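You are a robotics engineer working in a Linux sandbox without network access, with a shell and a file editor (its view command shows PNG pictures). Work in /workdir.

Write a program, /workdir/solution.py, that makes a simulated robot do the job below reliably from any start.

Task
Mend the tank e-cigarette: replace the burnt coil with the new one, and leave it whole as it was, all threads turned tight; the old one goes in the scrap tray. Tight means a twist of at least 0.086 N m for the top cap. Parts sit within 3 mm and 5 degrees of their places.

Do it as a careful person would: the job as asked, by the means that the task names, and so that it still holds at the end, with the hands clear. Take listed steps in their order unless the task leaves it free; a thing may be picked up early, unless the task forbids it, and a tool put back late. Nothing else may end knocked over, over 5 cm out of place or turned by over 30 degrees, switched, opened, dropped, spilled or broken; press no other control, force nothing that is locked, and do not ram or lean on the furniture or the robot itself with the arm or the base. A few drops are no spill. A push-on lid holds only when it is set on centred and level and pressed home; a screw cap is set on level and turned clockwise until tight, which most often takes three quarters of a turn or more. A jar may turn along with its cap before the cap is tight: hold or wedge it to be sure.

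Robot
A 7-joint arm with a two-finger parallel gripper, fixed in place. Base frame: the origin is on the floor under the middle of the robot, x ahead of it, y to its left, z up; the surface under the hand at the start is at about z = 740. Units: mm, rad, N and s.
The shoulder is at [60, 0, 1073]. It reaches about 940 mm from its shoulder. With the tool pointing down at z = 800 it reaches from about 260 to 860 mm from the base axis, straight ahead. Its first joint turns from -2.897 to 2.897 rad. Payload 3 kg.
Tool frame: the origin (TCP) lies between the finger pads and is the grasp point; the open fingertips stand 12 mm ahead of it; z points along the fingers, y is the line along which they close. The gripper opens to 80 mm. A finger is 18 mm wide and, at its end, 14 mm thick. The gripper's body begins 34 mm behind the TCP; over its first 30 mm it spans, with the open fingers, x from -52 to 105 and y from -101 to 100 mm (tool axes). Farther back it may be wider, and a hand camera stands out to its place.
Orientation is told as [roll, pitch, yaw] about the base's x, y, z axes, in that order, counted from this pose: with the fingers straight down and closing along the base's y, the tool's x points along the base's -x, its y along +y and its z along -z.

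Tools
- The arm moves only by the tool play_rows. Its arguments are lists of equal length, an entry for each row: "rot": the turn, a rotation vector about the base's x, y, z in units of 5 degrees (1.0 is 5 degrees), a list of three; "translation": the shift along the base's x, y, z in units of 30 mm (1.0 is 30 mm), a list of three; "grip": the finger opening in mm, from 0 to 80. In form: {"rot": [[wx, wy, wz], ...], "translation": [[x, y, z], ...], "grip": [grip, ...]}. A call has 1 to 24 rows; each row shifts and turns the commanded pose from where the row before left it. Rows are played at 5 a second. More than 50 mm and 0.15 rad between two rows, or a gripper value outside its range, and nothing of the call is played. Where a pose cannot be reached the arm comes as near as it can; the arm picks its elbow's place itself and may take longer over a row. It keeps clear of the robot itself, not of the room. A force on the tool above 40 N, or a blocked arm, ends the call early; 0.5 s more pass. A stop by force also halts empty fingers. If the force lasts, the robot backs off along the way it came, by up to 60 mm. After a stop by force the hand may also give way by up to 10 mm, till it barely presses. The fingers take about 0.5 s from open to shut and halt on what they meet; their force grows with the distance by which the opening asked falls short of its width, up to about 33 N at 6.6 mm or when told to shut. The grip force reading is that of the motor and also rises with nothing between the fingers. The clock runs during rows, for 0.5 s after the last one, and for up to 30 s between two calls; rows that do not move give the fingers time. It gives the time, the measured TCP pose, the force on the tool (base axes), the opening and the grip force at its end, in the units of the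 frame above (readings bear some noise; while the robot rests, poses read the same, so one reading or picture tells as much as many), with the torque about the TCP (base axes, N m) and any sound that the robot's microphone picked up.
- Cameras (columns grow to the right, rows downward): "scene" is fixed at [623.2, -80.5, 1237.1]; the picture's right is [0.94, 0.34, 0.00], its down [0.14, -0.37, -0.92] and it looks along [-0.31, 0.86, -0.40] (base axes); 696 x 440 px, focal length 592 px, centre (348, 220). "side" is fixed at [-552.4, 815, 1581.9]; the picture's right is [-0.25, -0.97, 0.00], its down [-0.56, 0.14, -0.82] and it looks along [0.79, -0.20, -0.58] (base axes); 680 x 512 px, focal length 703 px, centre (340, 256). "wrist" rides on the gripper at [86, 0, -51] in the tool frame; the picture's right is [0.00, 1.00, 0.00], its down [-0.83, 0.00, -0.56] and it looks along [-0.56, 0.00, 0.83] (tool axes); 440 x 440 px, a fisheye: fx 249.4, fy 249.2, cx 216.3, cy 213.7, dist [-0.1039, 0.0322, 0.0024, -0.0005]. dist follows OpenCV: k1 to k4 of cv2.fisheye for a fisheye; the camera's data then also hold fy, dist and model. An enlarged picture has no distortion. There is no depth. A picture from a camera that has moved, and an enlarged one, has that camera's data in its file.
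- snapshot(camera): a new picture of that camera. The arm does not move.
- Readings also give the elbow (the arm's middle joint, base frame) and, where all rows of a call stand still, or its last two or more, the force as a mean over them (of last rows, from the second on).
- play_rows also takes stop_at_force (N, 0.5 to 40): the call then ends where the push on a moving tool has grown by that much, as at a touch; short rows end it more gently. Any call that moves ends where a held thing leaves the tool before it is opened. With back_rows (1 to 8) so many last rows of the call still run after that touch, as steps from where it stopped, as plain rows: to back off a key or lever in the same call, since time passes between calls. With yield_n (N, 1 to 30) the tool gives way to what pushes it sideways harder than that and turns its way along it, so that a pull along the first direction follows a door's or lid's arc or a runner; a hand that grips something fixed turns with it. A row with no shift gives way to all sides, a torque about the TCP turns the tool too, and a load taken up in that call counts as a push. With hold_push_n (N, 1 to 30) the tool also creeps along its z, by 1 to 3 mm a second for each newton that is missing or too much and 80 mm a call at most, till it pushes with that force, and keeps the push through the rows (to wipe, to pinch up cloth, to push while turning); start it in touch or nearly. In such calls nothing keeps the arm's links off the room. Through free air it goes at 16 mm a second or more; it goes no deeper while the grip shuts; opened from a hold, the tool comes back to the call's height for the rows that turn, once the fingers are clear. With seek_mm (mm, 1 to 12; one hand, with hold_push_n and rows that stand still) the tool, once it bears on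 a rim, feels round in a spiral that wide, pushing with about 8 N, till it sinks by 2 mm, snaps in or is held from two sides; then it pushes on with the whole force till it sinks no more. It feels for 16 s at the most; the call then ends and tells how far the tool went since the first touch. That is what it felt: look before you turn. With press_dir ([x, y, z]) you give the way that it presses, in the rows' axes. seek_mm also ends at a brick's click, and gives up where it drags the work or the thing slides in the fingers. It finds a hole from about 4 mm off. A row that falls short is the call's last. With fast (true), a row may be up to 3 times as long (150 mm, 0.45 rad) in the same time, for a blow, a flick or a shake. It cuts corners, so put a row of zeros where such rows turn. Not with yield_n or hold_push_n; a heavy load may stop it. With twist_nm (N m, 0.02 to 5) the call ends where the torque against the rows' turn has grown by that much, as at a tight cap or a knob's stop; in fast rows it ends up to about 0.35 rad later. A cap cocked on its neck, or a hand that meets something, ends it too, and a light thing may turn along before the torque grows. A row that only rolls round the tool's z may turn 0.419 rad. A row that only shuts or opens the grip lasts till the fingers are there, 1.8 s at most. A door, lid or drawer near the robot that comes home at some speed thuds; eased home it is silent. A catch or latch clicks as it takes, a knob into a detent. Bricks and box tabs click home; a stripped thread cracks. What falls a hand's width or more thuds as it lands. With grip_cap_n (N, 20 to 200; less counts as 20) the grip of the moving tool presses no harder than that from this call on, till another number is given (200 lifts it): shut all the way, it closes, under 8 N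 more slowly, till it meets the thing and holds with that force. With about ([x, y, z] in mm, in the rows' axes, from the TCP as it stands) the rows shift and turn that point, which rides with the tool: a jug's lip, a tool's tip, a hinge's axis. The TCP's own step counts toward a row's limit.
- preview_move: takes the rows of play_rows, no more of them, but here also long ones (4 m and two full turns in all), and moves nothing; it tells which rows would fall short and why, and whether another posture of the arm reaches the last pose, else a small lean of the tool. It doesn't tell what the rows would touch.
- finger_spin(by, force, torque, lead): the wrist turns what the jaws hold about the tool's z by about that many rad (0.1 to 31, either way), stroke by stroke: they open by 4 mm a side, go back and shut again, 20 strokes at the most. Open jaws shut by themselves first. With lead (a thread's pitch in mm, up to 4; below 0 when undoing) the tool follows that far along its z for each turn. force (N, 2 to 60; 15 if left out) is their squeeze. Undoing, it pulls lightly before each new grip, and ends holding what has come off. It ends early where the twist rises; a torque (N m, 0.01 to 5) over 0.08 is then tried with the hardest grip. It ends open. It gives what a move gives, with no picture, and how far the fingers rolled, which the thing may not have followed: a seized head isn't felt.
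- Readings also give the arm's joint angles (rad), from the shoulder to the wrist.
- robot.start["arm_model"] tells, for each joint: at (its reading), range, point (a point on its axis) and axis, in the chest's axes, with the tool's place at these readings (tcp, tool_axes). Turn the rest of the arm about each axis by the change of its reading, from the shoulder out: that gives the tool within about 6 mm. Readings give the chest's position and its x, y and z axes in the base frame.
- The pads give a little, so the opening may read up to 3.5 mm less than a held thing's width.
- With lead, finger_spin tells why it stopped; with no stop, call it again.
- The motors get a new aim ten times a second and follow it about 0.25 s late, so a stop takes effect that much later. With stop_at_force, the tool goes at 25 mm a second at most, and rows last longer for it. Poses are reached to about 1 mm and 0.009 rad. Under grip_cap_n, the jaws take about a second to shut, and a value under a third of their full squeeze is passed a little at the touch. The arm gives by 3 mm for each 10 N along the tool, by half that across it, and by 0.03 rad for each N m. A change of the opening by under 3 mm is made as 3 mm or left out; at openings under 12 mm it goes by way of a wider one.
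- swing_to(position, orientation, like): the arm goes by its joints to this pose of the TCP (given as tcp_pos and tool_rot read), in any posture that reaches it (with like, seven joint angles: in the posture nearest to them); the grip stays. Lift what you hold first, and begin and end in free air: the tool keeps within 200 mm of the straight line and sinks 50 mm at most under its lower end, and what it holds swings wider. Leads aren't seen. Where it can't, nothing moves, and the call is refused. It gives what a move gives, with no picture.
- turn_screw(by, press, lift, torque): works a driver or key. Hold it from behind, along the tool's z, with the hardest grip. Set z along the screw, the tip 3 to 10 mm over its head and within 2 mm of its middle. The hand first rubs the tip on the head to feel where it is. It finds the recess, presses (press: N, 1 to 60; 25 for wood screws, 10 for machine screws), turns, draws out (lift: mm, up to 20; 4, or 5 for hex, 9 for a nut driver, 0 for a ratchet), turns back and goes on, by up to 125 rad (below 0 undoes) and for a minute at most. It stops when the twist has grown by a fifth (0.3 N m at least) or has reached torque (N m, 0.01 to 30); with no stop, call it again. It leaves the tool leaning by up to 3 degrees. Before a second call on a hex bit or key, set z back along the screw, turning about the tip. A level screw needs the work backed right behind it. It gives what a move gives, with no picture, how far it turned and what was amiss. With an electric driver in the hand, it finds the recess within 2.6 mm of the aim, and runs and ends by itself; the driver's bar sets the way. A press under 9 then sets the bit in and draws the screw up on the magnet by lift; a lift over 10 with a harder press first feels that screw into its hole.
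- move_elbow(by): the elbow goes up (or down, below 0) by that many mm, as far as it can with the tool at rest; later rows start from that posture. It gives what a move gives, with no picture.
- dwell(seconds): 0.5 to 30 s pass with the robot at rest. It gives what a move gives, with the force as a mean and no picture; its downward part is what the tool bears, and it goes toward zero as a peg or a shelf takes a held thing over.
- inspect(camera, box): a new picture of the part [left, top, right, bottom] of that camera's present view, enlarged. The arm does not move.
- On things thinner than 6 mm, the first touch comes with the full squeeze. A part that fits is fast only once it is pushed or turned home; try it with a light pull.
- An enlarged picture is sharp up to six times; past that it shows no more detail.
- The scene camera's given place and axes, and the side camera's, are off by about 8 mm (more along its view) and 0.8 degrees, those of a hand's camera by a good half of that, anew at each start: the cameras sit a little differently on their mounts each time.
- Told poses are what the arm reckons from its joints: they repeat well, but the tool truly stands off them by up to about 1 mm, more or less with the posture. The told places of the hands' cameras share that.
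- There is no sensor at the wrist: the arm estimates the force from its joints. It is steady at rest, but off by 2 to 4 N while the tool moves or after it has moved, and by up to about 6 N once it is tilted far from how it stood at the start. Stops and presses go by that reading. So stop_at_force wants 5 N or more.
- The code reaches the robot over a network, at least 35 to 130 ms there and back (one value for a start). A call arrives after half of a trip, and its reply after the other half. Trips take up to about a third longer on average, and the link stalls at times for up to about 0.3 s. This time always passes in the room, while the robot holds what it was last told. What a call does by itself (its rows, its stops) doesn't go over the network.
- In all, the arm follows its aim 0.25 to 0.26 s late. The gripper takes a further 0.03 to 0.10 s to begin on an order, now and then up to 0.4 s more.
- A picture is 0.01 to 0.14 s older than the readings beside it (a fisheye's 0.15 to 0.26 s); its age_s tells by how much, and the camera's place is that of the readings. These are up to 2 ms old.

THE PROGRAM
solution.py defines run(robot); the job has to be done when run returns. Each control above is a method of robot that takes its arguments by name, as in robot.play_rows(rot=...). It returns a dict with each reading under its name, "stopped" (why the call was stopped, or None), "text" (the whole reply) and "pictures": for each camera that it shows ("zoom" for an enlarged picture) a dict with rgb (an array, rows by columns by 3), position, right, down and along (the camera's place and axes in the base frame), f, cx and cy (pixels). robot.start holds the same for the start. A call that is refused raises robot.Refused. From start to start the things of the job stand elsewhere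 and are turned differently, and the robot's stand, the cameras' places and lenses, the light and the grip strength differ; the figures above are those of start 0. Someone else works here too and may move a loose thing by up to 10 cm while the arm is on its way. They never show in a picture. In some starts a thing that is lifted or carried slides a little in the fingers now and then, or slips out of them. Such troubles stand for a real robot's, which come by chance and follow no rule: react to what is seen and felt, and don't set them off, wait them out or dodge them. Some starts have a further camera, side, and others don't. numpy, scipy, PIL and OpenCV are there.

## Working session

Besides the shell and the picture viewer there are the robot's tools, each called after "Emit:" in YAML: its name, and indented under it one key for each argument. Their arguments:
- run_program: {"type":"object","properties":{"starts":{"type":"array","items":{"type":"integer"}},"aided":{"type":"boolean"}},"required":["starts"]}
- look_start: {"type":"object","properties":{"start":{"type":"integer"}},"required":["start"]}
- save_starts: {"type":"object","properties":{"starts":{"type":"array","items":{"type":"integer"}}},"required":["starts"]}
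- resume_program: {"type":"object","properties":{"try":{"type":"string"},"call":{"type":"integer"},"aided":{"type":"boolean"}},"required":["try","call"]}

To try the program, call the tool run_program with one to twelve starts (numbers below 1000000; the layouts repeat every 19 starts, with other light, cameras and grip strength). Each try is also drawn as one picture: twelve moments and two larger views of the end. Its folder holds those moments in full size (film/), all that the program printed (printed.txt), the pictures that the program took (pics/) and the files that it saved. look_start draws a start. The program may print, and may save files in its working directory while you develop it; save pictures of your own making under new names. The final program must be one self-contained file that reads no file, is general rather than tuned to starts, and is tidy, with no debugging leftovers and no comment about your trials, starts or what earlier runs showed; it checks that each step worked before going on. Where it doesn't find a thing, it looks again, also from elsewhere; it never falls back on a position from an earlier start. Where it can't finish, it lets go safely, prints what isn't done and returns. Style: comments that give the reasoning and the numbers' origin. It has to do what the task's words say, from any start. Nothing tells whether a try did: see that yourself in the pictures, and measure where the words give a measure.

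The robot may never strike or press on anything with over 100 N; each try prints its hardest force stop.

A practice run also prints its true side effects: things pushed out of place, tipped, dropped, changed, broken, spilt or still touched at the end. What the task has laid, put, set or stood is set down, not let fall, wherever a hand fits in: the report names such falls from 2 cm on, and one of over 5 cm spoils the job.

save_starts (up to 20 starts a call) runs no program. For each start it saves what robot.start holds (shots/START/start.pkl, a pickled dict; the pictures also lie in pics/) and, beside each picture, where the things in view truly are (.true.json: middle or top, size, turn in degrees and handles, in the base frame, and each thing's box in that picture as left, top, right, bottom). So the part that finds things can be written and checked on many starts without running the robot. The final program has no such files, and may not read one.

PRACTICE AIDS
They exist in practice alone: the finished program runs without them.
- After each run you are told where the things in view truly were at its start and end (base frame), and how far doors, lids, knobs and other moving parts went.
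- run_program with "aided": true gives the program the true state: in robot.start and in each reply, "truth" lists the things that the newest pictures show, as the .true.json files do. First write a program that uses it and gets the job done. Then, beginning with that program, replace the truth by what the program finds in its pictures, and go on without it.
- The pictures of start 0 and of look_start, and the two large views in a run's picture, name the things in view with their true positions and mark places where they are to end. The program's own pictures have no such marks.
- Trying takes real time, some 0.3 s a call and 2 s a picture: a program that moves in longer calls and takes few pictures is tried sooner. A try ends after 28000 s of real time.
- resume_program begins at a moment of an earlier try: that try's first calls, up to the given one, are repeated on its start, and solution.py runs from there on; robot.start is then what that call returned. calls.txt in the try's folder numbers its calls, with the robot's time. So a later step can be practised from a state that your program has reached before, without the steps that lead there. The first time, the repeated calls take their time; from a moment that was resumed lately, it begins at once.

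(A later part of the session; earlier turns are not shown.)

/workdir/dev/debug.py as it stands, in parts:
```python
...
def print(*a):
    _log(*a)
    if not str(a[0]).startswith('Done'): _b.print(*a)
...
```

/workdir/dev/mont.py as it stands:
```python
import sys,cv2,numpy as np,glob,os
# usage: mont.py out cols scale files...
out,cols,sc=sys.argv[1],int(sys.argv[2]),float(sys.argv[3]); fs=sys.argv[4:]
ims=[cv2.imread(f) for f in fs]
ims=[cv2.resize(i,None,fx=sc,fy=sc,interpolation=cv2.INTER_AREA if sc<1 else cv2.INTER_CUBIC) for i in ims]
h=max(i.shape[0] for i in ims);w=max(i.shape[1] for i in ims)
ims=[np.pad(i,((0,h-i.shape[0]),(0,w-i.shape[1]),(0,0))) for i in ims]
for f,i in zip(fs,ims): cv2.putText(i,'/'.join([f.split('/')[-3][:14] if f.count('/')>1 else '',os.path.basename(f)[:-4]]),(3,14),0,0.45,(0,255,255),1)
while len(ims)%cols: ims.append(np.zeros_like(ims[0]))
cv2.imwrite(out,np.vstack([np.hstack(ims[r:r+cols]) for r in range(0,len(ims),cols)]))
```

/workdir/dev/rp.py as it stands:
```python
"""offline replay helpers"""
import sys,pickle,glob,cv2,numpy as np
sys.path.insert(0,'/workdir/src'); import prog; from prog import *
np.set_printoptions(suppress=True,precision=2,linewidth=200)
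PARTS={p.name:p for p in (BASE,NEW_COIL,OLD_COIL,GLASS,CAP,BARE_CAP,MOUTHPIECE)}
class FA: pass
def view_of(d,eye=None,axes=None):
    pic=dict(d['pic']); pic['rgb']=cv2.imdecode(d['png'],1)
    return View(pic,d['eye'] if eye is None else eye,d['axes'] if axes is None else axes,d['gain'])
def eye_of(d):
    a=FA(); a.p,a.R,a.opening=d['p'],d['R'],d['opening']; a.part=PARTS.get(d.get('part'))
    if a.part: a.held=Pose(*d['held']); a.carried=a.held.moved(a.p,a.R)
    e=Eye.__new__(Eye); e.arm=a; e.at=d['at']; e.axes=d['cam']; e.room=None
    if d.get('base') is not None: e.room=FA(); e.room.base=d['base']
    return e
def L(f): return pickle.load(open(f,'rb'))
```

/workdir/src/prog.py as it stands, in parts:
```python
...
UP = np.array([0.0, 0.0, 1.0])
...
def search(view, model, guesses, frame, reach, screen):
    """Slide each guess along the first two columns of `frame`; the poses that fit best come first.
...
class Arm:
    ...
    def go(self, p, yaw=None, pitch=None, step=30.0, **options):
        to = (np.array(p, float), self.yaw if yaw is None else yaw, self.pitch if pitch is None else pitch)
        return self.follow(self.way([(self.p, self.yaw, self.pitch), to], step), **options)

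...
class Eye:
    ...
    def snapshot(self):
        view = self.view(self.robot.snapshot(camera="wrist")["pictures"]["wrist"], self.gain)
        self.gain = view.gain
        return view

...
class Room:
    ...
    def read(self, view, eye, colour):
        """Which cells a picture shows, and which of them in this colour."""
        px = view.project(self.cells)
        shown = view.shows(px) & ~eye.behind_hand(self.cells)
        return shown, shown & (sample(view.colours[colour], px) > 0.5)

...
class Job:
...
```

```bash
cd /workdir; cat > dev/t13.py <<'E'
import sys,json,glob,os; sys.path.insert(0,'/workdir/dev')
from rp import *
rows={}
for d in sorted(glob.glob('shots/*'),key=lambda s:int(s.split('/')[1])):
  for cam in('wrist','scene','side'):
    f=d+'/pics/000_%s.png'%cam
    if not os.path.exists(f): continue
    rgb=cv2.imread(f)[:,:,::-1]
    few=cv2.blur(rgb,(5,5))[::4,::4].reshape(-1,3).astype(float)
    r,g,b=np.log(few+1).T
    green=g-(r+b)/2
    m=(green>0.13)&(g>3)&(r-g<0.15)
    med=np.median(few[m],axis=0); l=np.log(med)
    old=((few[:, 1] > 1.13 * few[:, 0]) & (few[:, 1] > 1.02 * few[:, 2]) & (few[:, 1] > 20)).mean()
    rows.setdefault(cam,[]).append((int(d.split('/')[1]),m.mean(),old,l[0]-l[1],l[2]-l[1],l[1]-(l[0]+l[2])/2,med[1]))
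for cam,r in rows.items():
    r=np.array(r); print(cam); print(np.percentile(r[:,1:],[0,5,50,95,100],axis=0))
    print(r[np.argsort(-r[:,3])[:6]]); print(r[np.argsort(r[:,3])[:3]]); print(r[np.argsort(r[:,5])[:3]])
E
python dev/t13.py
```

```text
wrist
[[  0.24   0.    -0.27  -0.29   0.14  75.  ]
 [  0.3    0.23  -0.23  -0.22   0.14  89.  ]
 [  0.43   0.42  -0.18  -0.16   0.17 117.  ]
 [  0.52   0.52  -0.13  -0.09   0.19 141.1 ]
 [  0.55   0.57   0.    -0.06   0.2  166.  ]]
[[ 29.     0.47   0.     0.    -0.29   0.14 108.  ]
 [ 20.     0.43   0.02  -0.11  -0.21   0.16 156.  ]
 [ 17.     0.41   0.18  -0.12  -0.19   0.15 105.  ]
 [ 23.     0.34   0.1   -0.12  -0.17   0.15 120.  ]
 [  1.     0.4    0.24  -0.13  -0.21   0.17  75.  ]
 [528.     0.48   0.34  -0.13  -0.23   0.18 116.  ]]
[[  5.     0.46   0.46  -0.27  -0.09   0.18 117.  ]
 [ 31.     0.39   0.39  -0.27  -0.06   0.16  92.  ]
 [527.     0.29   0.3   -0.26  -0.07   0.16  95.  ]]
[[513.     0.29   0.43  -0.15  -0.12   0.14 154.  ]
 [501.     0.31   0.39  -0.16  -0.12   0.14 103.  ]
 [526.     0.43   0.52  -0.21  -0.07   0.14 120.  ]]
scene
[[  0.12   0.    -0.27  -0.24   0.14  84.  ]
 [  0.18   0.1   -0.25  -0.22   0.15  92.8 ]
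 [  0.29   0.28  -0.18  -0.17   0.17 113.  ]
 [  0.36   0.35  -0.12  -0.08   0.19 131.1 ]
 [  0.44   0.43  -0.09  -0.06   0.2  148.  ]]
[[ 19.     0.23   0.    -0.09  -0.23   0.16 112.  ]
 [539.     0.3    0.14  -0.11  -0.24   0.18  93.  ]
 [ 18.     0.3    0.15  -0.12  -0.16   0.14 109.  ]
 [  1.     0.18   0.08  -0.12  -0.21   0.16 118.  ]
 [517.     0.35   0.11  -0.12  -0.21   0.17 115.  ]
 [  2.     0.27   0.1   -0.12  -0.21   0.17  95.  ]]
[[ 36.     0.32   0.32  -0.27  -0.11   0.19 118.  ]
 [518.     0.34   0.34  -0.26  -0.08   0.17 112.  ]
 [  5.     0.27   0.27  -0.25  -0.11   0.18 108.  ]]
[[ 18.     0.3    0.15  -0.12  -0.16   0.14 109.  ]
 [501.     0.31   0.32  -0.18  -0.1    0.14 122.  ]
 [ 31.     0.3    0.34  -0.23  -0.07   0.15 104.  ]]
side
[[  0.25   0.    -0.25  -0.27   0.14  85.  ]
 [  0.3    0.24  -0.23  -0.22   0.14  96.9 ]
 [  0.41   0.41  -0.17  -0.17   0.17 113.  ]
 [  0.57   0.57  -0.12  -0.09   0.19 133.1 ]
 [  0.67   0.68  -0.03  -0.06   0.2  142.  ]]
[[519.     0.55   0.    -0.03  -0.27   0.15 109.  ]
 [  1.     0.31   0.    -0.07  -0.23   0.15 114.  ]
 [ 20.     0.37   0.    -0.08  -0.22   0.15 117.  ]
 [  2.     0.4    0.14  -0.12  -0.2    0.16  92.  ]
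 [ 12.     0.41   0.3   -0.12  -0.2    0.16 120.  ]
 [ 11.     0.45   0.26  -0.13  -0.21   0.17 109.  ]]
[[529.     0.47   0.47  -0.25  -0.07   0.16  99.  ]
 [ 36.     0.39   0.39  -0.25  -0.08   0.16 124.  ]
 [  5.     0.66   0.66  -0.24  -0.09   0.16 117.  ]]
[[ 13.     0.4    0.33  -0.13  -0.15   0.14 106.  ]
 [513.     0.3    0.57  -0.15  -0.13   0.14 136.  ]
 [501.     0.28   0.37  -0.16  -0.13   0.14 102.  ]]
```

```bash
cd /workdir; grep -n "finger" runs/033_start24/log.txt | grep -v fit | head -3 | cut -c1-200; awk '/finger /{f=1} f' runs/033_start24/log.txt | head -32 | cut -c1-330; echo ======; awk '/finger /{f=1} f' runs/033_start22/log.txt | head -60 | cut -c1-330
```

```text
24: 27 t=98 finger n=0 {'by': -20, 'force': 25, 'lead': -0.85} p=[598.9, 100.4, 879.2] q7=-3.55 o=25.3 F=[-0.2, -3.9, -1.3] fingers rolled: -16.581 strokes: 6 stopped: it has come off its thread and i
 27 t=98 finger n=0 {'by': -20, 'force': 25, 'lead': -0.85} p=[598.9, 100.4, 879.2] q7=-3.55 o=25.3 F=[-0.2, -3.9, -1.3] fingers rolled: -16.581 strokes: 6 stopped: it has come off its thread and is still held
 28 t=99 play_r n=3 {'grip_cap_n': 33} p=[598.9, 100.4, 879.1] q7=-3.55 o=25.3 F=[-0.4, -3.8, -1.3] 
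 29 t=100 play_r n=2  p=[599.0, 100.1, 881.3] q7=-3.55 o=25.3 F=[-0.3, -3.5, -0.6] 
   fit009 glass      n=11 reach=2 foot [600.46 100.69 833.32] axis [-0.003 -0.003  1.   ] edges 0.86 colour 1.00  (7.1 px/mm, 0.4s)
 31 t=102 play_r n=4  p=[599.2, 100.0, 902.1] q7=-3.55 o=11.8 F=[-1.8, -1.4, 0.2] stopped in row 4: the held thing left the tool; the commanded pose is now the measured one
   fit010 top cap    n=3 reach=4 foot [603.57 108.25 861.85] axis [-0.03  -0.063  0.998] edges 0.18 colour 0.23  (4.3 px/mm, 0.3s)
   fit011 top cap    n=19 reach=12 foot [589.95  83.74 865.88] axis [0.397 0.697 0.597] edges 0.31 colour 0.94  (3.9 px/mm, 0.7s)
      held [-0.3   0.   33.53] [-0.012 -0.    -1.   ] False
 34 t=109 play_r n=24  p=[525.5, 86.5, 902.0] q7=-0.96 o=11.8 F=[1.7, -2.3, 0.2] heard: pop, thud
 35 t=112 play_r n=13  p=[500.0, 81.3, 785.0] q7=0.44 o=11.8 F=[0.1, -1.0, -0.2] 
   fit012 top cap    n=3 reach=4 foot [499.08  80.98 753.02] axis [0.07  0.018 0.997] edges 0.16 colour 0.74  (4.4 px/mm, 0.3s)
   fit013 top cap    n=19 reach=12 foot [535.76  87.75 758.27] axis [-0.737 -0.134  0.662] edges 0.21 colour 0.86  (3.8 px/mm, 0.6s)
      held [-0.3   0.   33.53] [-0.012 -0.    -1.   ] False
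 37 t=114 play_r n=2  p=[500.3, 81.4, 784.1] q7=0.44 o=11.8 F=[-0.4, -0.8, -0.3] 
 38 t=116 play_r n=6 {'stop_at_force': 6} p=[500.2, 81.7, 772.5] q7=0.47 o=11.8 F=[-0.3, -1.8, 0.6] 
 39 t=118 play_r n=3  p=[500.2, 81.7, 772.5] q7=0.47 o=25.9 F=[-0.8, -2.0, 0.8] 
 40 t=119 play_r n=3  p=[499.9, 81.4, 812.8] q7=0.34 o=25.9 F=[-0.2, -0.8, -0.4] 
Done: unscrew the top cap
 41 t=121 play_r n=9  p=[599.9, 99.4, 888.4] q7=0.25 o=43.8 F=[-1.1, -1.3, 0.8] 
   fit014 glass      n=4 reach=5 foot [596.69 101.99 833.56] axis [-0.008  0.009  1.   ] edges 0.23 colour 0.50  (7.1 px/mm, 0.3s)
 43 t=123 play_r n=4  p=[598.5, 100.3, 888.6] q7=0.25 o=43.8 F=[-1.4, -1.9, 0.4] 
   fit015 glass      n=4 reach=5 foot [596.55  99.46 833.42] axis [-0.002 -0.015  1.   ] edges 0.24 colour 0.47  (7.1 px/mm, 0.3s)
 45 t=125 play_r n=4  p=[599.3, 99.7, 888.4] q7=0.25 o=43.8 F=[-2.1, -1.2, 0.3] 
   fit016 glass      n=4 reach=5 foot [596.48  99.35 833.42] axis [-0.004 -0.002  1.   ] edges 0.29 colour 0.59  (7.1 px/mm, 0.3s)
 47 t=127 play_r n=4  p=[599.3, 99.6, 888.4] q7=0.24 o=43.8 F=[-1.9, -1.0, -0.1] 
   fit017 glass      n=4 reach=5 foot [595.79  99.27 834.35] axis [0.004 0.004 1.   ] edges 0.27 colour 0.35  (7.2 px/mm, 0.3s)
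 49 t=129 play_r n=4  p=[599.4, 99.7, 889.5] q7=0.25 o=43.8 F=[-1.0, -0.4, 0.7] 
   fit018 glass      n=4 reach=5 foot [596.43 102.1  834.07] axis [-0.001  0.012  1.   ] edges 0.23 colour 0.56  (7.2 px/mm, 0.3s)
 51 t=131 play_r n=4  p=[599.3, 99.8, 888.7] q7=0.25 o=43.8 F=[-0.4, -0.3, 1.1] 
   fit019 glass      n=4 reach=5 foot [595.85 102.2  835.32] axis [-0.011  0.01   1.   ] edges 0.24 colour 0.59  (7.2 px/mm, 0.3s)
 53 t=133 play_r n=4  p=[599.3, 99.8, 888.7] q7=0.25 o=43.8 F=[-0.2, -0.5, 1.5] 
   fit020 glass      n=4 reach=5 foot [594.27 102.12 836.56] axis [-0.004  0.012  1.   ] edges 0.21 colour 0.59  (7.3 px/mm, 0.3s)
======
 26 t=93 finger n=0 {'by': -20, 'force': 25, 'lead': -0.85} p=[459.4, 600.4, 880.1] q7=-3.29 o=25.3 F=[0.2, 0.6, -1.1] fingers rolled: -16.232 strokes: 6 stopped: it has come off its thread and is still held
 27 t=94 play_r n=3 {'grip_cap_n': 33} p=[459.4, 600.4, 880.1] q7=-3.29 o=25.3 F=[0.2, 0.6, -1.1] 
 28 t=96 play_r n=2  p=[459.8, 600.7, 883.0] q7=-3.30 o=25.3 F=[0.6, 0.4, -1.3] 
   fit009 glass      n=11 reach=2 foot [460.06 601.29 834.09] axis [-0.006  0.001  1.   ] edges 0.91 colour 1.00  (7.2 px/mm, 0.4s)
 30 t=97 play_r n=4  p=[460.0, 600.9, 903.2] q7=-3.30 o=11.7 F=[-1.5, 0.9, -1.0] 
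   fit010 top cap    n=3 reach=4 foot [460.32 605.45 861.61] axis [0.003 0.064 0.998] edges 0.24 colour 0.67  (4.4 px/mm, 0.3s)
   fit011 top cap    n=19 reach=12 foot [458.79 584.59 860.83] axis [0.05 0.66 0.75] edges 0.36 colour 0.93  (4.0 px/mm, 0.7s)
      held [-0.05  0.   34.66] [ 0.011  0.    -1.   ] False
 33 t=100 play_r n=24  p=[474.4, 594.8, 903.7] q7=-2.73 o=0.0 F=[0.4, 0.0, 1.6] stopped in row 7: the held thing left the tool; the commanded pose is now the measured one
While trying to take off the top cap: the top cap slipped out of the fingers.
 34 t=102 play_r n=3  p=[474.4, 595.1, 903.7] q7=-2.74 o=13.8 F=[0.6, -0.4, -0.5] 
 35 t=103 play_r n=3  p=[474.0, 595.2, 949.1] q7=-2.75 o=14.0 F=[1.1, -0.6, -1.9] 
 36 t=109 play_r n=24  p=[460.4, 601.8, 948.9] q7=-0.02 o=43.9 F=[1.4, 0.6, -0.7] 
 37 t=110 play_r n=4  p=[460.0, 601.7, 917.5] q7=0.10 o=43.9 F=[0.9, 0.4, 0.4] 
   fit012 top cap    n=4 reach=5 foot [459.6  601.33 839.79] axis [-0.004 -0.005  1.   ] edges 0.53 colour 0.98  (5.7 px/mm, 0.5s)
 39 t=112 play_r n=4  p=[459.6, 601.5, 913.1] q7=0.10 o=40.0 F=[1.1, 0.2, 0.8] 
   fit013 top cap    n=1 reach=10 foot [459.49 601.49 839.93] axis [-0.006 -0.006  1.   ] edges 0.54 colour 0.95  (4.9 px/mm, 0.2s)
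 41 t=113 play_r n=2  p=[459.6, 601.4, 913.1] q7=0.10 o=40.0 F=[1.2, 0.2, 0.8] 
 42 t=115 play_r n=8 {'stop_at_force': 9} p=[459.3, 601.0, 875.0] q7=0.12 o=40.0 F=[1.0, 1.5, -0.2] 
   fit014 top cap    n=1 reach=4 foot [459.35 601.25 840.14] axis [-0.004 -0.007  1.   ] edges 0.53 colour 0.94  (4.7 px/mm, 0.2s)
 44 t=117 play_r n=3 {'grip_cap_n': 33} p=[459.2, 601.0, 875.0] q7=0.12 o=25.3 F=[1.0, 1.4, -0.2] 
 45 t=188 finger n=0 {'by': -20, 'force': 25, 'lead': -0.85} p=[458.8, 600.9, 880.2] q7=-3.26 o=39.6 F=[-0.3, 1.0, -0.2] fingers rolled: -16.249 strokes: 7
 46 t=253 finger n=0 {'by': -20, 'force': 25, 'lead': -0.85} p=[459.9, 601.3, 883.8] q7=-3.41 o=38.4 F=[-0.4, 0.4, 0.2] fingers rolled: -12.758 strokes: 6
 47 t=318 finger n=0 {'by': -20, 'force': 25, 'lead': -0.85} p=[459.4, 600.1, 889.7] q7=-0.88 o=24.6 F=[0.2, -0.1, -1.2] fingers rolled: -7.767 strokes: 6 stopped: it has come off its thread and is still held
 48 t=319 play_r n=3 {'grip_cap_n': 33} p=[459.4, 600.1, 889.6] q7=-0.88 o=24.6 F=[0.2, -0.2, -1.2] 
 49 t=320 play_r n=3  p=[459.2, 600.6, 884.5] q7=-0.88 o=24.6 F=[0.0, -0.2, -2.0] 
   fit015 glass      n=11 reach=2 foot [458.87 600.49 833.55] axis [-0.001 -0.002  1.   ] edges 0.65 colour 0.99  (7.2 px/mm, 0.3s)
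 51 t=322 play_r n=3  p=[459.4, 601.0, 904.5] q7=-0.89 o=24.6 F=[0.2, 0.1, -2.0] 
   fit016 top cap    n=3 reach=4 foot [460.86 599.31 863.11] axis [ 0.004 -0.025  1.   ] edges 0.44 colour 0.95  (4.4 px/mm, 0.3s)
   fit017 top cap    n=19 reach=12 foot [460.28 599.69 860.24] axis [-0.033  0.053  0.998] edges 0.60 colour 1.00  (4.3 px/mm, 0.7s)
      held [ 1.88 -0.2  44.25] [-0.069  0.006 -0.998] True
 54 t=327 play_r n=19  p=[553.1, 563.9, 867.8] q7=0.46 o=25.1 F=[-1.0, 0.3, -1.6] stops so far: 1, the hardest at 42 N stopped in row 18: the force on the tool passed its limit at 42 N (the readings are from after the stop); the commanded pose is now the measured one
While trying to take off the top cap: the arm was stopped on its way.
   fit018 top cap    n=3 reach=4 foot [554.4  564.3  829.23] axis [0.048 0.029 0.998] edges 0.41 colour 0.94  (5.1 px/mm, 0.3s)
   fit019 top cap    n=19 reach=12 foot [552.45 563.62 833.87] axis [-0.007 -0.003  1.   ] edges 0.53 colour 0.93  (5.3 px/mm, 0.7s)
      held [ 3.55 -0.03 33.75] [-0.077  0.002 -0.997] True
 57 t=331 play_r n=11  p=[413.6, 465.8, 861.5] q7=0.13 o=25.3 F=[1.4, 0.3, 4.6] stops so far: 2, the hardest at 51 N stopped in row 10: the force on the tool passed its limit at 51 N (the readings are from after the stop); the commanded pose is now the measured one
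 58 t=332 play_r n=14 {'stop_at_force': 6} p=[413.4, 465.5, 861.5] q7=0.13 o=25.3 F=[0.4, -0.6, 1.8] stops so far: 2, the hardest at 51 N stopped in row 2: the force on the tool changed by as much as was asked; the commanded pose now lies on the row's line, as far along as the tool got
 59 t=333 play_r n=3  p=[414.9, 465.9, 861.1] q7=0.13 o=39.3 F=[1.3, 0.8, -0.3] stops so far: 2, the hardest at 51 N
 60 t=334 play_r n=3  p=[414.6, 466.1, 905.9] q7=0.10 o=39.3 F=[1.6, 0.4, -0.3] stops so far: 2, the hardest at 51 N
 61 t=337 play_r n=8  p=[459.6, 600.6, 917.9] q7=0.11 o=44.4 F=[1.7, 0.5, -0.6] stops so far: 2, the hardest at 51 N
   fit020 top cap    n=4 reach=5 foot [461.2  603.66 840.43] axis [-0.001 -0.007  1.   ] edges 0.05 colour 0.00  (5.7 px/mm, 0.5s)
   fit021 bare top cap n=4 reach=5 foot [464.75 602.43 840.88] axis [0.    0.005 1.   ] edges 0.05 colour 1.00  (6.8 px/mm, 0.3s)
 64 t=340 play_r n=6  p=[459.3, 600.6, 1060.5] q7=0.08 o=44.4 F=[1.8, 0.4, -1.7] stops so far: 2, the hardest at 51 N
 65 t=341 play_r n=4  p=[398.9, 509.5, 1059.1] q7=0.05 o=44.4 F=[2.1, 2.5, -1.0] stops so far: 2, the hardest at 51 N
   fit022 top cap    n=74 reach=24 foot [289.19 749.61 757.01] axis [-0.836  0.548 -0.   ] edges 0.28 colour 1.00  (2.3 px/mm, 2.5s)
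   fit023 bare top cap n=74 reach=24 foot [267.64 759.97 756.94] axis [-0.643  0.766  0.005] edges 0.26 colour 1.00  (2.3 px/mm, 2.4s)
   fit024 top cap    n=74 reach=24 foot [297.71 719.6  752.55] axis [ 0.711 -0.67   0.213] edges 0.23 colour 1.00  (2.8 px/mm, 3.0s)
   fit025 bare top cap n=74 reach=24 foot [321.72 699.43 756.95] axis [-0.813 -0.583  0.002] edges 0.12 colour 1.00  (2.9 px/mm, 2.2s)
   fit026 top cap    n=74 reach=24 foot [443.18 481.93 739.86] axis [-0.009  0.01   1.   ] edges 0.30 colour 0.80  (3.2 px/mm, 3.2s)
   fit027 bare top cap n=74 reach=24 foot [447.49 481.62 774.42] axis [-0.016 -0.002 -1.   ] edges 0.39 colour 1.00  (3.5 px/mm, 2.1s)
   fit028 top cap    n=74 reach=24 foot [337.35 768.99 756.73] axis [ 0.639 -0.769  0.009] edges 0.22 colour 0.99  (2.8 px/mm, 2.9s)
   fit029 bare top cap n=74 reach=24 foot [343.98 744.04 753.35] axis [0.767 0.616 0.182] edges 0.25 colour 1.00  (2.8 px/mm, 2.0s)
   fit030 top cap    n=74 reach=24 foot [548.53 486.47 752.92] axis [ 0.691 -0.723 -0.002] edges 0.31 colour 0.00  (3.0 px/mm, 3.2s)
   fit031 bare top cap n=74 reach=24 foot [572.08 493.48 753.32] axis [-0.719 -0.695 -0.018] edges 0.31 colour 1.00  (2.9 px/mm, 1.9s)
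   fit032 top cap    n=74 reach=24 foot [548.28 486.06 753.36] axis [ 0.7   -0.714 -0.016] edges 0.31 colour 0.00  (2.7 px/mm, 2.8s)
   fit033 bare top cap n=74 reach=24 foot [571.86 492.98 753.12] axis [-0.724 -0.69  -0.004] edges 0.30 colour 1.00  (2.6 px/mm, 2.2s)
   fit034 top cap    n=74 reach=24 foot [721.36 576.37 790.37] axis [ 0.     0.008 -1.   ] edges 0.28 colour 0.00  (2.4 px/mm, 2.8s)
   fit035 bare top cap n=74 reach=24 foot [711.51 584.86 749.87] axis [ 0.396 -0.909  0.132] edges 0.45 colour 1.00  (2.2 px/mm, 2.0s)
   fit036 top cap    n=74 reach=24 foot [604.25 732.19 752.99] axis [-0.316  0.949  0.002] edges 0.17 colour 0.60  (2.6 px/mm, 2.9s)
```

```bash
cd /workdir; d=runs/033_start22; e=runs/033_start24; python dev/mont.py /tmp/m.png 4 0.7 $d/fit010.jpg $d/fit012.jpg $d/fit014.jpg $d/fit015.jpg $d/fit017.jpg $e/fit009.jpg $e/fit010.jpg $e/fit014.jpg; python - <<'E'
import sys; sys.path.insert(0,'dev')
from rp import *
for f in ['033_start22/fit009','033_start22/fit010','033_start22/fit012','033_start22/fit014','033_start22/fit015','033_start22/fit017','033_start24/fit010']:
    d=L('runs/'+f+'.pkl'); print(f,d['p'])
    for k,t in d['truth'].items():
        if any(s in k for s in('cap','mouth','glass','mod','drip','tip')): print('   ',k,{a:b for a,b in t.items() if a not in('name','box')})
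E
```

```text
033_start22/fit009 [459.8 600.7 883. ]
    tank glass {'centre': [460.0, 601.0, 846.0], 'size': [25.0, 25.0, 24.0], 'yaw': -45.0, 'tilt': 0, 'foot_top_z': [833.0, 858.0]}
    top cap {'centre': [460.0, 601.0, 865.0], 'size': [26.0, 26.0, 34.0], 'yaw': 165.0, 'tilt': 0, 'foot_top_z': [847.0, 882.0]}
    mouthpiece {'centre': [460.0, 601.0, 887.0], 'size': [14.0, 14.0, 22.0], 'yaw': 165.0, 'tilt': 0, 'foot_top_z': [876.0, 898.0]}
033_start22/fit010 [460.  600.9 903.2]
    tank glass {'centre': [459.0, 601.0, 846.0], 'size': [25.0, 25.0, 24.0], 'yaw': -45.0, 'tilt': 0, 'foot_top_z': [833.0, 858.0]}
    top cap {'centre': [459.0, 600.0, 859.0], 'size': [26.0, 26.0, 34.0], 'yaw': 164.0, 'tilt': 1, 'foot_top_z': [842.0, 877.0]}
    mouthpiece {'centre': [459.0, 600.0, 882.0], 'size': [14.0, 14.0, 22.0], 'yaw': 164.0, 'tilt': 1, 'foot_top_z': [870.0, 893.0]}
033_start22/fit012 [460.  601.7 917.5]
    tank glass {'centre': [459.0, 601.0, 846.0], 'size': [25.0, 25.0, 24.0], 'yaw': -42.0, 'tilt': 0, 'foot_top_z': [833.0, 858.0]}
    top cap {'centre': [459.0, 601.0, 857.0], 'size': [26.0, 26.0, 34.0], 'yaw': 141.0, 'tilt': 0, 'foot_top_z': [839.0, 874.0]}
    mouthpiece {'centre': [460.0, 601.0, 880.0], 'size': [14.0, 14.0, 22.0], 'yaw': 138.0, 'tilt': 3, 'foot_top_z': [868.0, 891.0]}
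033_start22/fit014 [459.3 601.  875. ]
    tank glass {'centre': [459.0, 601.0, 846.0], 'size': [25.0, 25.0, 24.0], 'yaw': -42.0, 'tilt': 0, 'foot_top_z': [833.0, 858.0]}
    top cap {'centre': [459.0, 601.0, 857.0], 'size': [26.0, 26.0, 34.0], 'yaw': 141.0, 'tilt': 0, 'foot_top_z': [839.0, 874.0]}
    mouthpiece {'centre': [460.0, 601.0, 880.0], 'size': [14.0, 14.0, 22.0], 'yaw': 138.0, 'tilt': 3, 'foot_top_z': [868.0, 891.0]}
033_start22/fit015 [459.2 600.6 884.5]
    tank glass {'centre': [459.0, 601.0, 846.0], 'size': [25.0, 25.0, 24.0], 'yaw': -49.0, 'tilt': 0, 'foot_top_z': [834.0, 858.0]}
    top cap {'centre': [459.0, 601.0, 857.0], 'size': [26.0, 26.0, 34.0], 'yaw': -172.0, 'tilt': 0, 'foot_top_z': [840.0, 874.0]}
    mouthpiece {'centre': [459.0, 602.0, 880.0], 'size': [14.0, 14.0, 22.0], 'yaw': -88.0, 'tilt': 3, 'foot_top_z': [868.0, 891.0]}
033_start22/fit017 [459.4 601.  904.5]
    tank glass {'centre': [459.0, 601.0, 866.0], 'size': [25.0, 25.0, 24.0], 'yaw': -50.0, 'tilt': 1, 'foot_top_z': [853.0, 878.0]}
    top cap {'centre': [459.0, 601.0, 876.0], 'size': [26.0, 26.0, 34.0], 'yaw': -173.0, 'tilt': 1, 'foot_top_z': [859.0, 894.0]}
    mouthpiece {'centre': [458.0, 602.0, 899.0], 'size': [14.0, 14.0, 22.0], 'yaw': -88.0, 'tilt': 4, 'foot_top_z': [888.0, 911.0]}
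033_start24/fit010 [599.2 100.  902.1]
    tank glass {'centre': [600.0, 100.0, 846.0], 'size': [25.0, 25.0, 24.0], 'yaw': -87.0, 'tilt': 0, 'foot_top_z': [833.0, 858.0]}
    top cap {'centre': [601.0, 100.0, 860.0], 'size': [26.0, 26.0, 34.0], 'yaw': 144.0, 'tilt': 2, 'foot_top_z': [842.0, 878.0]}
    mouthpiece {'centre': [600.0, 101.0, 883.0], 'size': [14.0, 14.0, 22.0], 'yaw': 144.0, 'tilt': 3, 'foot_top_z': [871.0, 894.0]}
```

View /tmp/m.png

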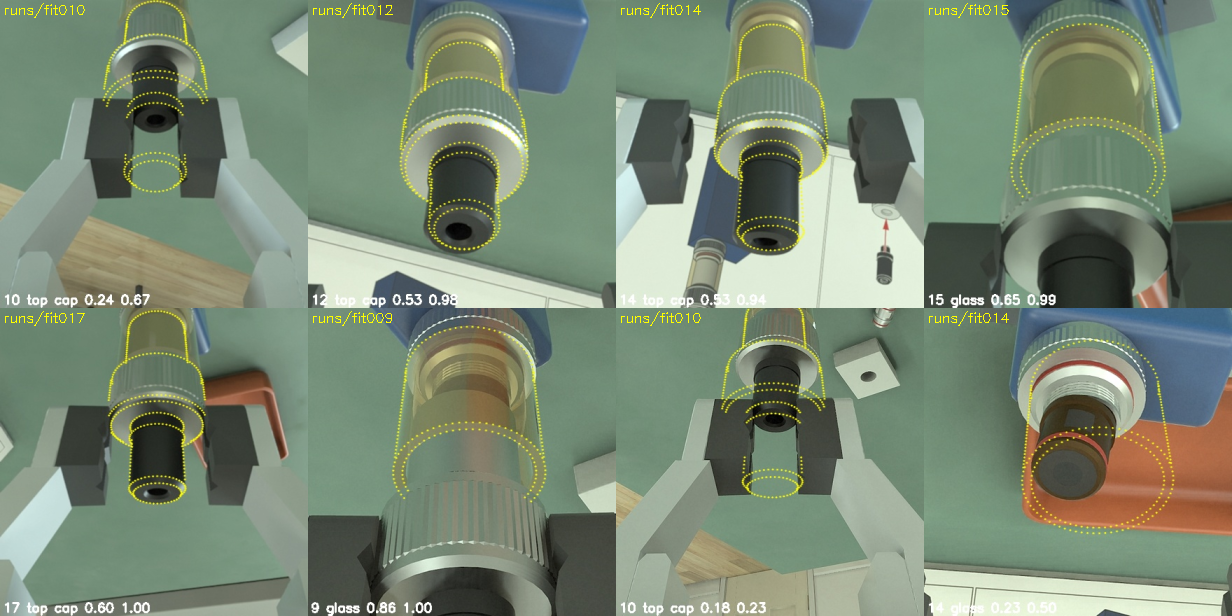

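```bash
cd /workdir; cat dev/mkr.sh; cat dev/resume.py; sed -n 25,52p runs/033_start22/calls.txt | cut -c1-150; echo; sed -n 26,36p runs/033_start24/calls.txt | cut -c1-150
```

```text
#!/bin/sh
# usage: mkr.sh "x,y" stack "steps"
cd /workdir; cat src/prog.py dev/debug.py dev/resume.py > solution.py
printf 'BASE_XY=np.array([%s]); STACK=%s\ndef STEPS(j): %s\n' "$1" "$2" "$3" >> solution.py; python -c "import solution"
def _run(robot):
    robot.start=dict(robot.start); robot.start['pictures']=robot.snapshot(camera='wrist')['pictures']
    j=Job(robot); a=j.arm
    a.go(np.r_[a.p[:2],1060]); 
    for v in j.overviews(np.r_[BASE_XY,TABLE]):
        j.eye.calibrate(); break
    j.room=j.eye.room=Room(np.r_[BASE_XY,TABLE+BASE_HEIGHT]); j.room.stack=STACK
    for v in j.overviews(j.room.base): j.room.add(v,j.eye); j.spot_tray(v)
    for p in (CAP,GLASS,NEW_COIL): j.home[p.seat]=j.room.base+p.seat*UP
    try: STEPS(j)
    except (Stuck,Mishap) as e: print('Stopped:',e)
    j.stand_clear()
25 29.7 s play_rows
26 93.3 s finger_spin
27 94.5 s play_rows
28 95.5 s play_rows
29 95.5 s inspect
30 97.3 s play_rows
31 97.3 s snapshot
32 97.8 s inspect
33 100.5 s play_rows
34 101.8 s play_rows
35 103.0 s play_rows
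36 108.6 s play_rows
37 109.9 s play_rows
38 110.0 s inspect
39 111.9 s play_rows
40 112.0 s inspect
41 113.1 s play_rows
42 115.3 s play_rows
43 115.3 s inspect
44 116.9 s play_rows
45 187.7 s finger_spin
46 253.2 s finger_spin
47 317.6 s finger_spin
48 318.8 s play_rows
49 319.9 s play_rows
50 320.0 s inspect
51 321.5 s play_rows
52 321.6 s snapshot

26 32.8 s play_rows
27 97.6 s finger_spin
28 98.9 s play_rows
29 100.0 s play_rows
30 100.1 s inspect
31 101.9 s play_rows
32 102.1 s snapshot
33 102.5 s inspect
34 109.1 s play_rows
35 112.3 s play_rows
36 112.4 s inspect
```

```bash
cd /workdir; cat > dev/exp_head.py <<'E'


def show(j,tag):
    r=j.robot.r.snapshot(camera='wrist')
    print(tag,j.arm.p,'o',j.arm.opening,'F',j.arm.state['wrist_force'],'T',j.arm.state['torque'],'|',' '.join('%s z%s yaw%d tilt%d'%(t['name'][-5:],t['foot_top_z'][0],t['yaw'],t['tilt']) for t in r['truth'] if any(s in t['name'] for s in('top cap','mouth','glass'))))
def _run(robot):
    robot.start=dict(robot.start); robot.start['pictures']=robot.snapshot(camera='wrist')['pictures']
    j=Job(robot); EXP(j,j.arm)
E
cat > dev/mke.sh <<'E'
#!/bin/sh
cd /workdir; cat src/prog.py dev/debug.py dev/exp_head.py - > solution.py; python -c "import solution"
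E
chmod +x dev/mke.sh
dev/mke.sh <<'E'
def EXP(j,a):
    a.grip=0; show(j,'start'); p=a.p; yaw=a.yaw
    a.go(p+8*UP,step=4); show(j,'up8')
    a.go(p,step=4); show(j,'back')
    for k in range(1,5):
        a.go(p+2*UP,yaw+0.5*k); show(j,'turn')
    a.go(p+8*UP,step=4); show(j,'up8')
    a.go(p,step=4); show(j,'back')
E
```

```text
(no output)
```

Emit:
resume_program:
  try: "033_start22"
  call: 44
  aided: true

```text
start 22: the program ran to its end; ended at 129 s after 18 calls; force stops 0; side effects: tk top is still touched; picture: runs/036_start22/film.png
truly, at the start (base frame, mm): tank glass middle [460.0, 601.0, 846.0], turned -45.0 degrees; new coil middle [364.0, 612.0, 747.0], turned 73.0 degrees; top cap middle [460.0, 601.0, 855.0], turned -45.0 degrees; mouthpiece middle [460.0, 601.0, 877.0], turned -45.0 degrees; scrap tray top [304.0, 757.0, 744.0], turned -45.0 degrees
truly, at the end (base frame, mm): tank glass middle [460.0, 601.0, 846.0], turned -41.0 degrees; new coil middle [364.0, 612.0, 747.0], turned 73.0 degrees; top cap middle [460.0, 601.0, 857.0], turned -144.0 degrees; mouthpiece middle [461.0, 602.0, 880.0], turned -147.0 degrees; scrap tray top [304.0, 757.0, 744.0], turned -45.0 degrees; returned e-cigarette middle [454.0, 607.0, 794.0], turned -45.0 degrees; coil block middle [573.0, 474.0, 748.0], turned -45.0 degrees; scrap tray middle [304.0, 757.0, 751.0], turned -45.0 degrees; tank leaflet middle [671.0, 774.0, 873.0], turned -55.0 degrees
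start [459.3 601.1 875. ] o 25.3 F [1.0, 1.4, -0.2] T [-0.07, 0.11, 0.05] | glass z833.0 yaw-42 tilt0 p cap z839.0 yaw141 tilt0 piece z868.0 yaw138 tilt3
up8 [459.6 601.7 883.1] o 25.3 F [0.2, 1.6, -3.3] T [-0.17, -0.04, -0.02] | glass z841.0 yaw-42 tilt0 p cap z847.0 yaw141 tilt0 piece z876.0 yaw138 tilt3
back [459.4 601.  875.2] o 25.3 F [0.6, 0.8, -0.6] T [-0.1, -0.03, 0.03] | glass z833.0 yaw-42 tilt0 p cap z839.0 yaw141 tilt0 piece z868.0 yaw138 tilt3
turn [459.  600.4 876.1] o 25.1 F [0.2, -1.6, -1.7] T [-0.14, 0.1, -0.31] | glass z834.0 yaw-41 tilt1 p cap z840.0 yaw148 tilt1 piece z869.0 yaw144 tilt3
turn [459.4 601.5 878.8] o 25.1 F [1.9, -0.7, 1.9] T [-0.11, 0.15, -0.07] | glass z833.0 yaw-41 tilt0 p cap z842.0 yaw162 tilt1 piece z872.0 yaw158 tilt2
turn [459.2 601.8 877.1] o 25.1 F [1.5, -1.4, 2.8] T [-0.08, 0.02, -0.07] | glass z833.0 yaw-41 tilt0 p cap z839.0 yaw-172 tilt0 piece z868.0 yaw-176 tilt3
turn [459.4 600.8 877.1] o 25.1 F [0.6, 0.5, 4.0] T [-0.17, -0.03, -0.06] | glass z833.0 yaw-41 tilt0 p cap z839.0 yaw-143 tilt0 piece z869.0 yaw-147 tilt3
up8 [458.7 600.4 882.1] o 25.1 F [0.6, -0.2, 0.5] T [-0.1, -0.03, -0.09] | glass z833.0 yaw-41 tilt0 p cap z844.0 yaw-144 tilt0 piece z874.0 yaw-147 tilt3
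back [460.  601.5 877. ] o 25.1 F [1.0, -0.8, 3.7] T [-0.18, 0.06, 0.1] | glass z833.0 yaw-41 tilt0 p cap z839.0 yaw-144 tilt0 piece z868.0 yaw-147 tilt3
```

```bash
cd /workdir; python - <<'E'
import glob,re
n=f=0
for d in sorted(glob.glob('runs/0[23]*_start*/log.txt')):
    L=open(d).read().split('\n'); seq=[]
    for i,l in enumerate(L):
        if l.strip().startswith('held'):
            name=re.search(r'fit\d+ (.*?)\s+n=',L[i-1]).group(1); e=re.search(r'edges (\S+) colour (\S+)',L[i-1]).groups()
            n+=1; f+='False' in l
            v=[float(x) for x in re.findall(r'-?\d+\.?\d*',l)]
            seq.append('%s:%.0f,%.0f%s'%(name[:3],v[0],v[2],'!' if 'False' in l else ''))
            if 'False' in l or float(e[0])<0.55: print('  LOW',d,name,e)
    if d>'runs/029': print(d[5:16],' '.join(seq))
print(n,f)
E
```

```text
  LOW runs/028_start7/log.txt new coil ('0.77', '0.08')
029_start19 top:-1,35 top:-1,35 gla:0,22 gla:0,22 bur:-1,23 bur:-1,23
029_start21 top:1,36 top:1,36 gla:-0,22 gla:-0,22 bur:-0,24 bur:-0,24
029_start23 top:0,34 top:0,34 gla:0,21 gla:0,21 bur:-1,23 bur:-1,23
029_start26 top:0,35 top:1,28
029_start28 top:-1,36 top:-1,36 gla:-1,21 gla:-1,21 bur:-0,23 bur:-0,23
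029_start31 top:0,34 top:0,34 gla:0,22 gla:0,22 bur:-0,23 bur:-0,22
029_start33 top:0,33 top:0,33 gla:-0,20 gla:-0,20 bur:-0,22 bur:0,22
029_start35 top:-0,34 gla:-0,22 gla:-0,22 bur:-0,23 bur:-0,23
030_start35 
031_start13 top:1,35 top:1,35 gla:-1,22 gla:-1,22 bur:-1,23 bur:-1,23 new:-0,6 new:-0,6 new:-16,7 new:-16,7 gla:-0,21 gla:-0,21 top:0,33 top:0,33
031_start14 top:1,36 top:1,36 gla:-1,21 gla:-1,21 bur:0,23 bur:0,23 new:1,9 new:1,9 new:-15,6 new:-16,6 gla:0,21 gla:0,21 top:0,34 top:1,34
031_start26 top:-1,34 top:-1,34 gla:0,22 gla:0,22 bur:-1,24 bur:-1,24 new:-0,8 new:0,8 new:-16,6 new:-16,7 gla:1,21 gla:0,21 top:-1,33 top:-1,33
031_start35 top:0,35 top:0,35 gla:-0,21 gla:-0,21 bur:-0,22 bur:-0,22 new:0,10 new:0,10 new:-17,6 new:-16,6 gla:1,21 gla:0,21 top:0,34 top:0,34
032_start35 new:-0,6 new:-0,6 new:-16,6 new:-16,6 gla:-0,20 gla:-0,20 bar:-28,6 bar:-28,6 mou:1,8 mou:1,8 mou:-18,7 mou:-18,9
033_start20 
  LOW runs/033_start22/log.txt top cap ('0.36', '0.93')
  LOW runs/033_start22/log.txt top cap ('0.53', '0.93')
033_start22 top:-0,35! top:2,44 top:4,34
  LOW runs/033_start24/log.txt top cap ('0.31', '0.94')
  LOW runs/033_start24/log.txt top cap ('0.21', '0.86')
033_start24 top:-0,34! top:-0,34!
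033_start25 top:0,35 top:0,35 gla:0,21 gla:-0,21 bur:0,23 bur:0,23 new:-16,8 new:-16,8 gla:-0,22 gla:-0,22 top:-0,34 top:-0,34
033_start27 top:0,36 top:0,36 gla:0,22 gla:0,22 bur:0,23 bur:0,23 new:-16,6 new:-17,7 gla:-0,21 gla:-0,21 top:0,34 top:0,34
033_start29 
033_start30 top:1,35 top:1,36 gla:-0,20 gla:0,20 bur:-1,22 bur:-1,22 new:-16,6 new:-16,7 gla:0,21 gla:-0,24 top:-0,33 top:-0,33
033_start32 top:0,35 top:0,35 gla:0,22 gla:0,22 bur:0,22 bur:-0,22 new:0,6 new:0,6 new:-16,6 new:-16,6 gla:-0,20 gla:-0,20 top:-0,34 top:-0,34
033_start34 top:0,37 top:0,37 gla:1,21 gla:1,21 bur:-0,24 bur:-0,23 new:1,8 new:1,8 new:-16,7 new:-17,7 gla:1,21 gla:1,21 top:0,34 top:0,34
033_start36 top:1,37 top:1,37 gla:0,22 gla:0,22 bur:-0,23 bur:-0,23 new:0,7 new:0,7 new:-16,5 new:-17,5 gla:-0,22 gla:-0,22 top:-0,33 top:-0,33
036_start22 
431 4
```

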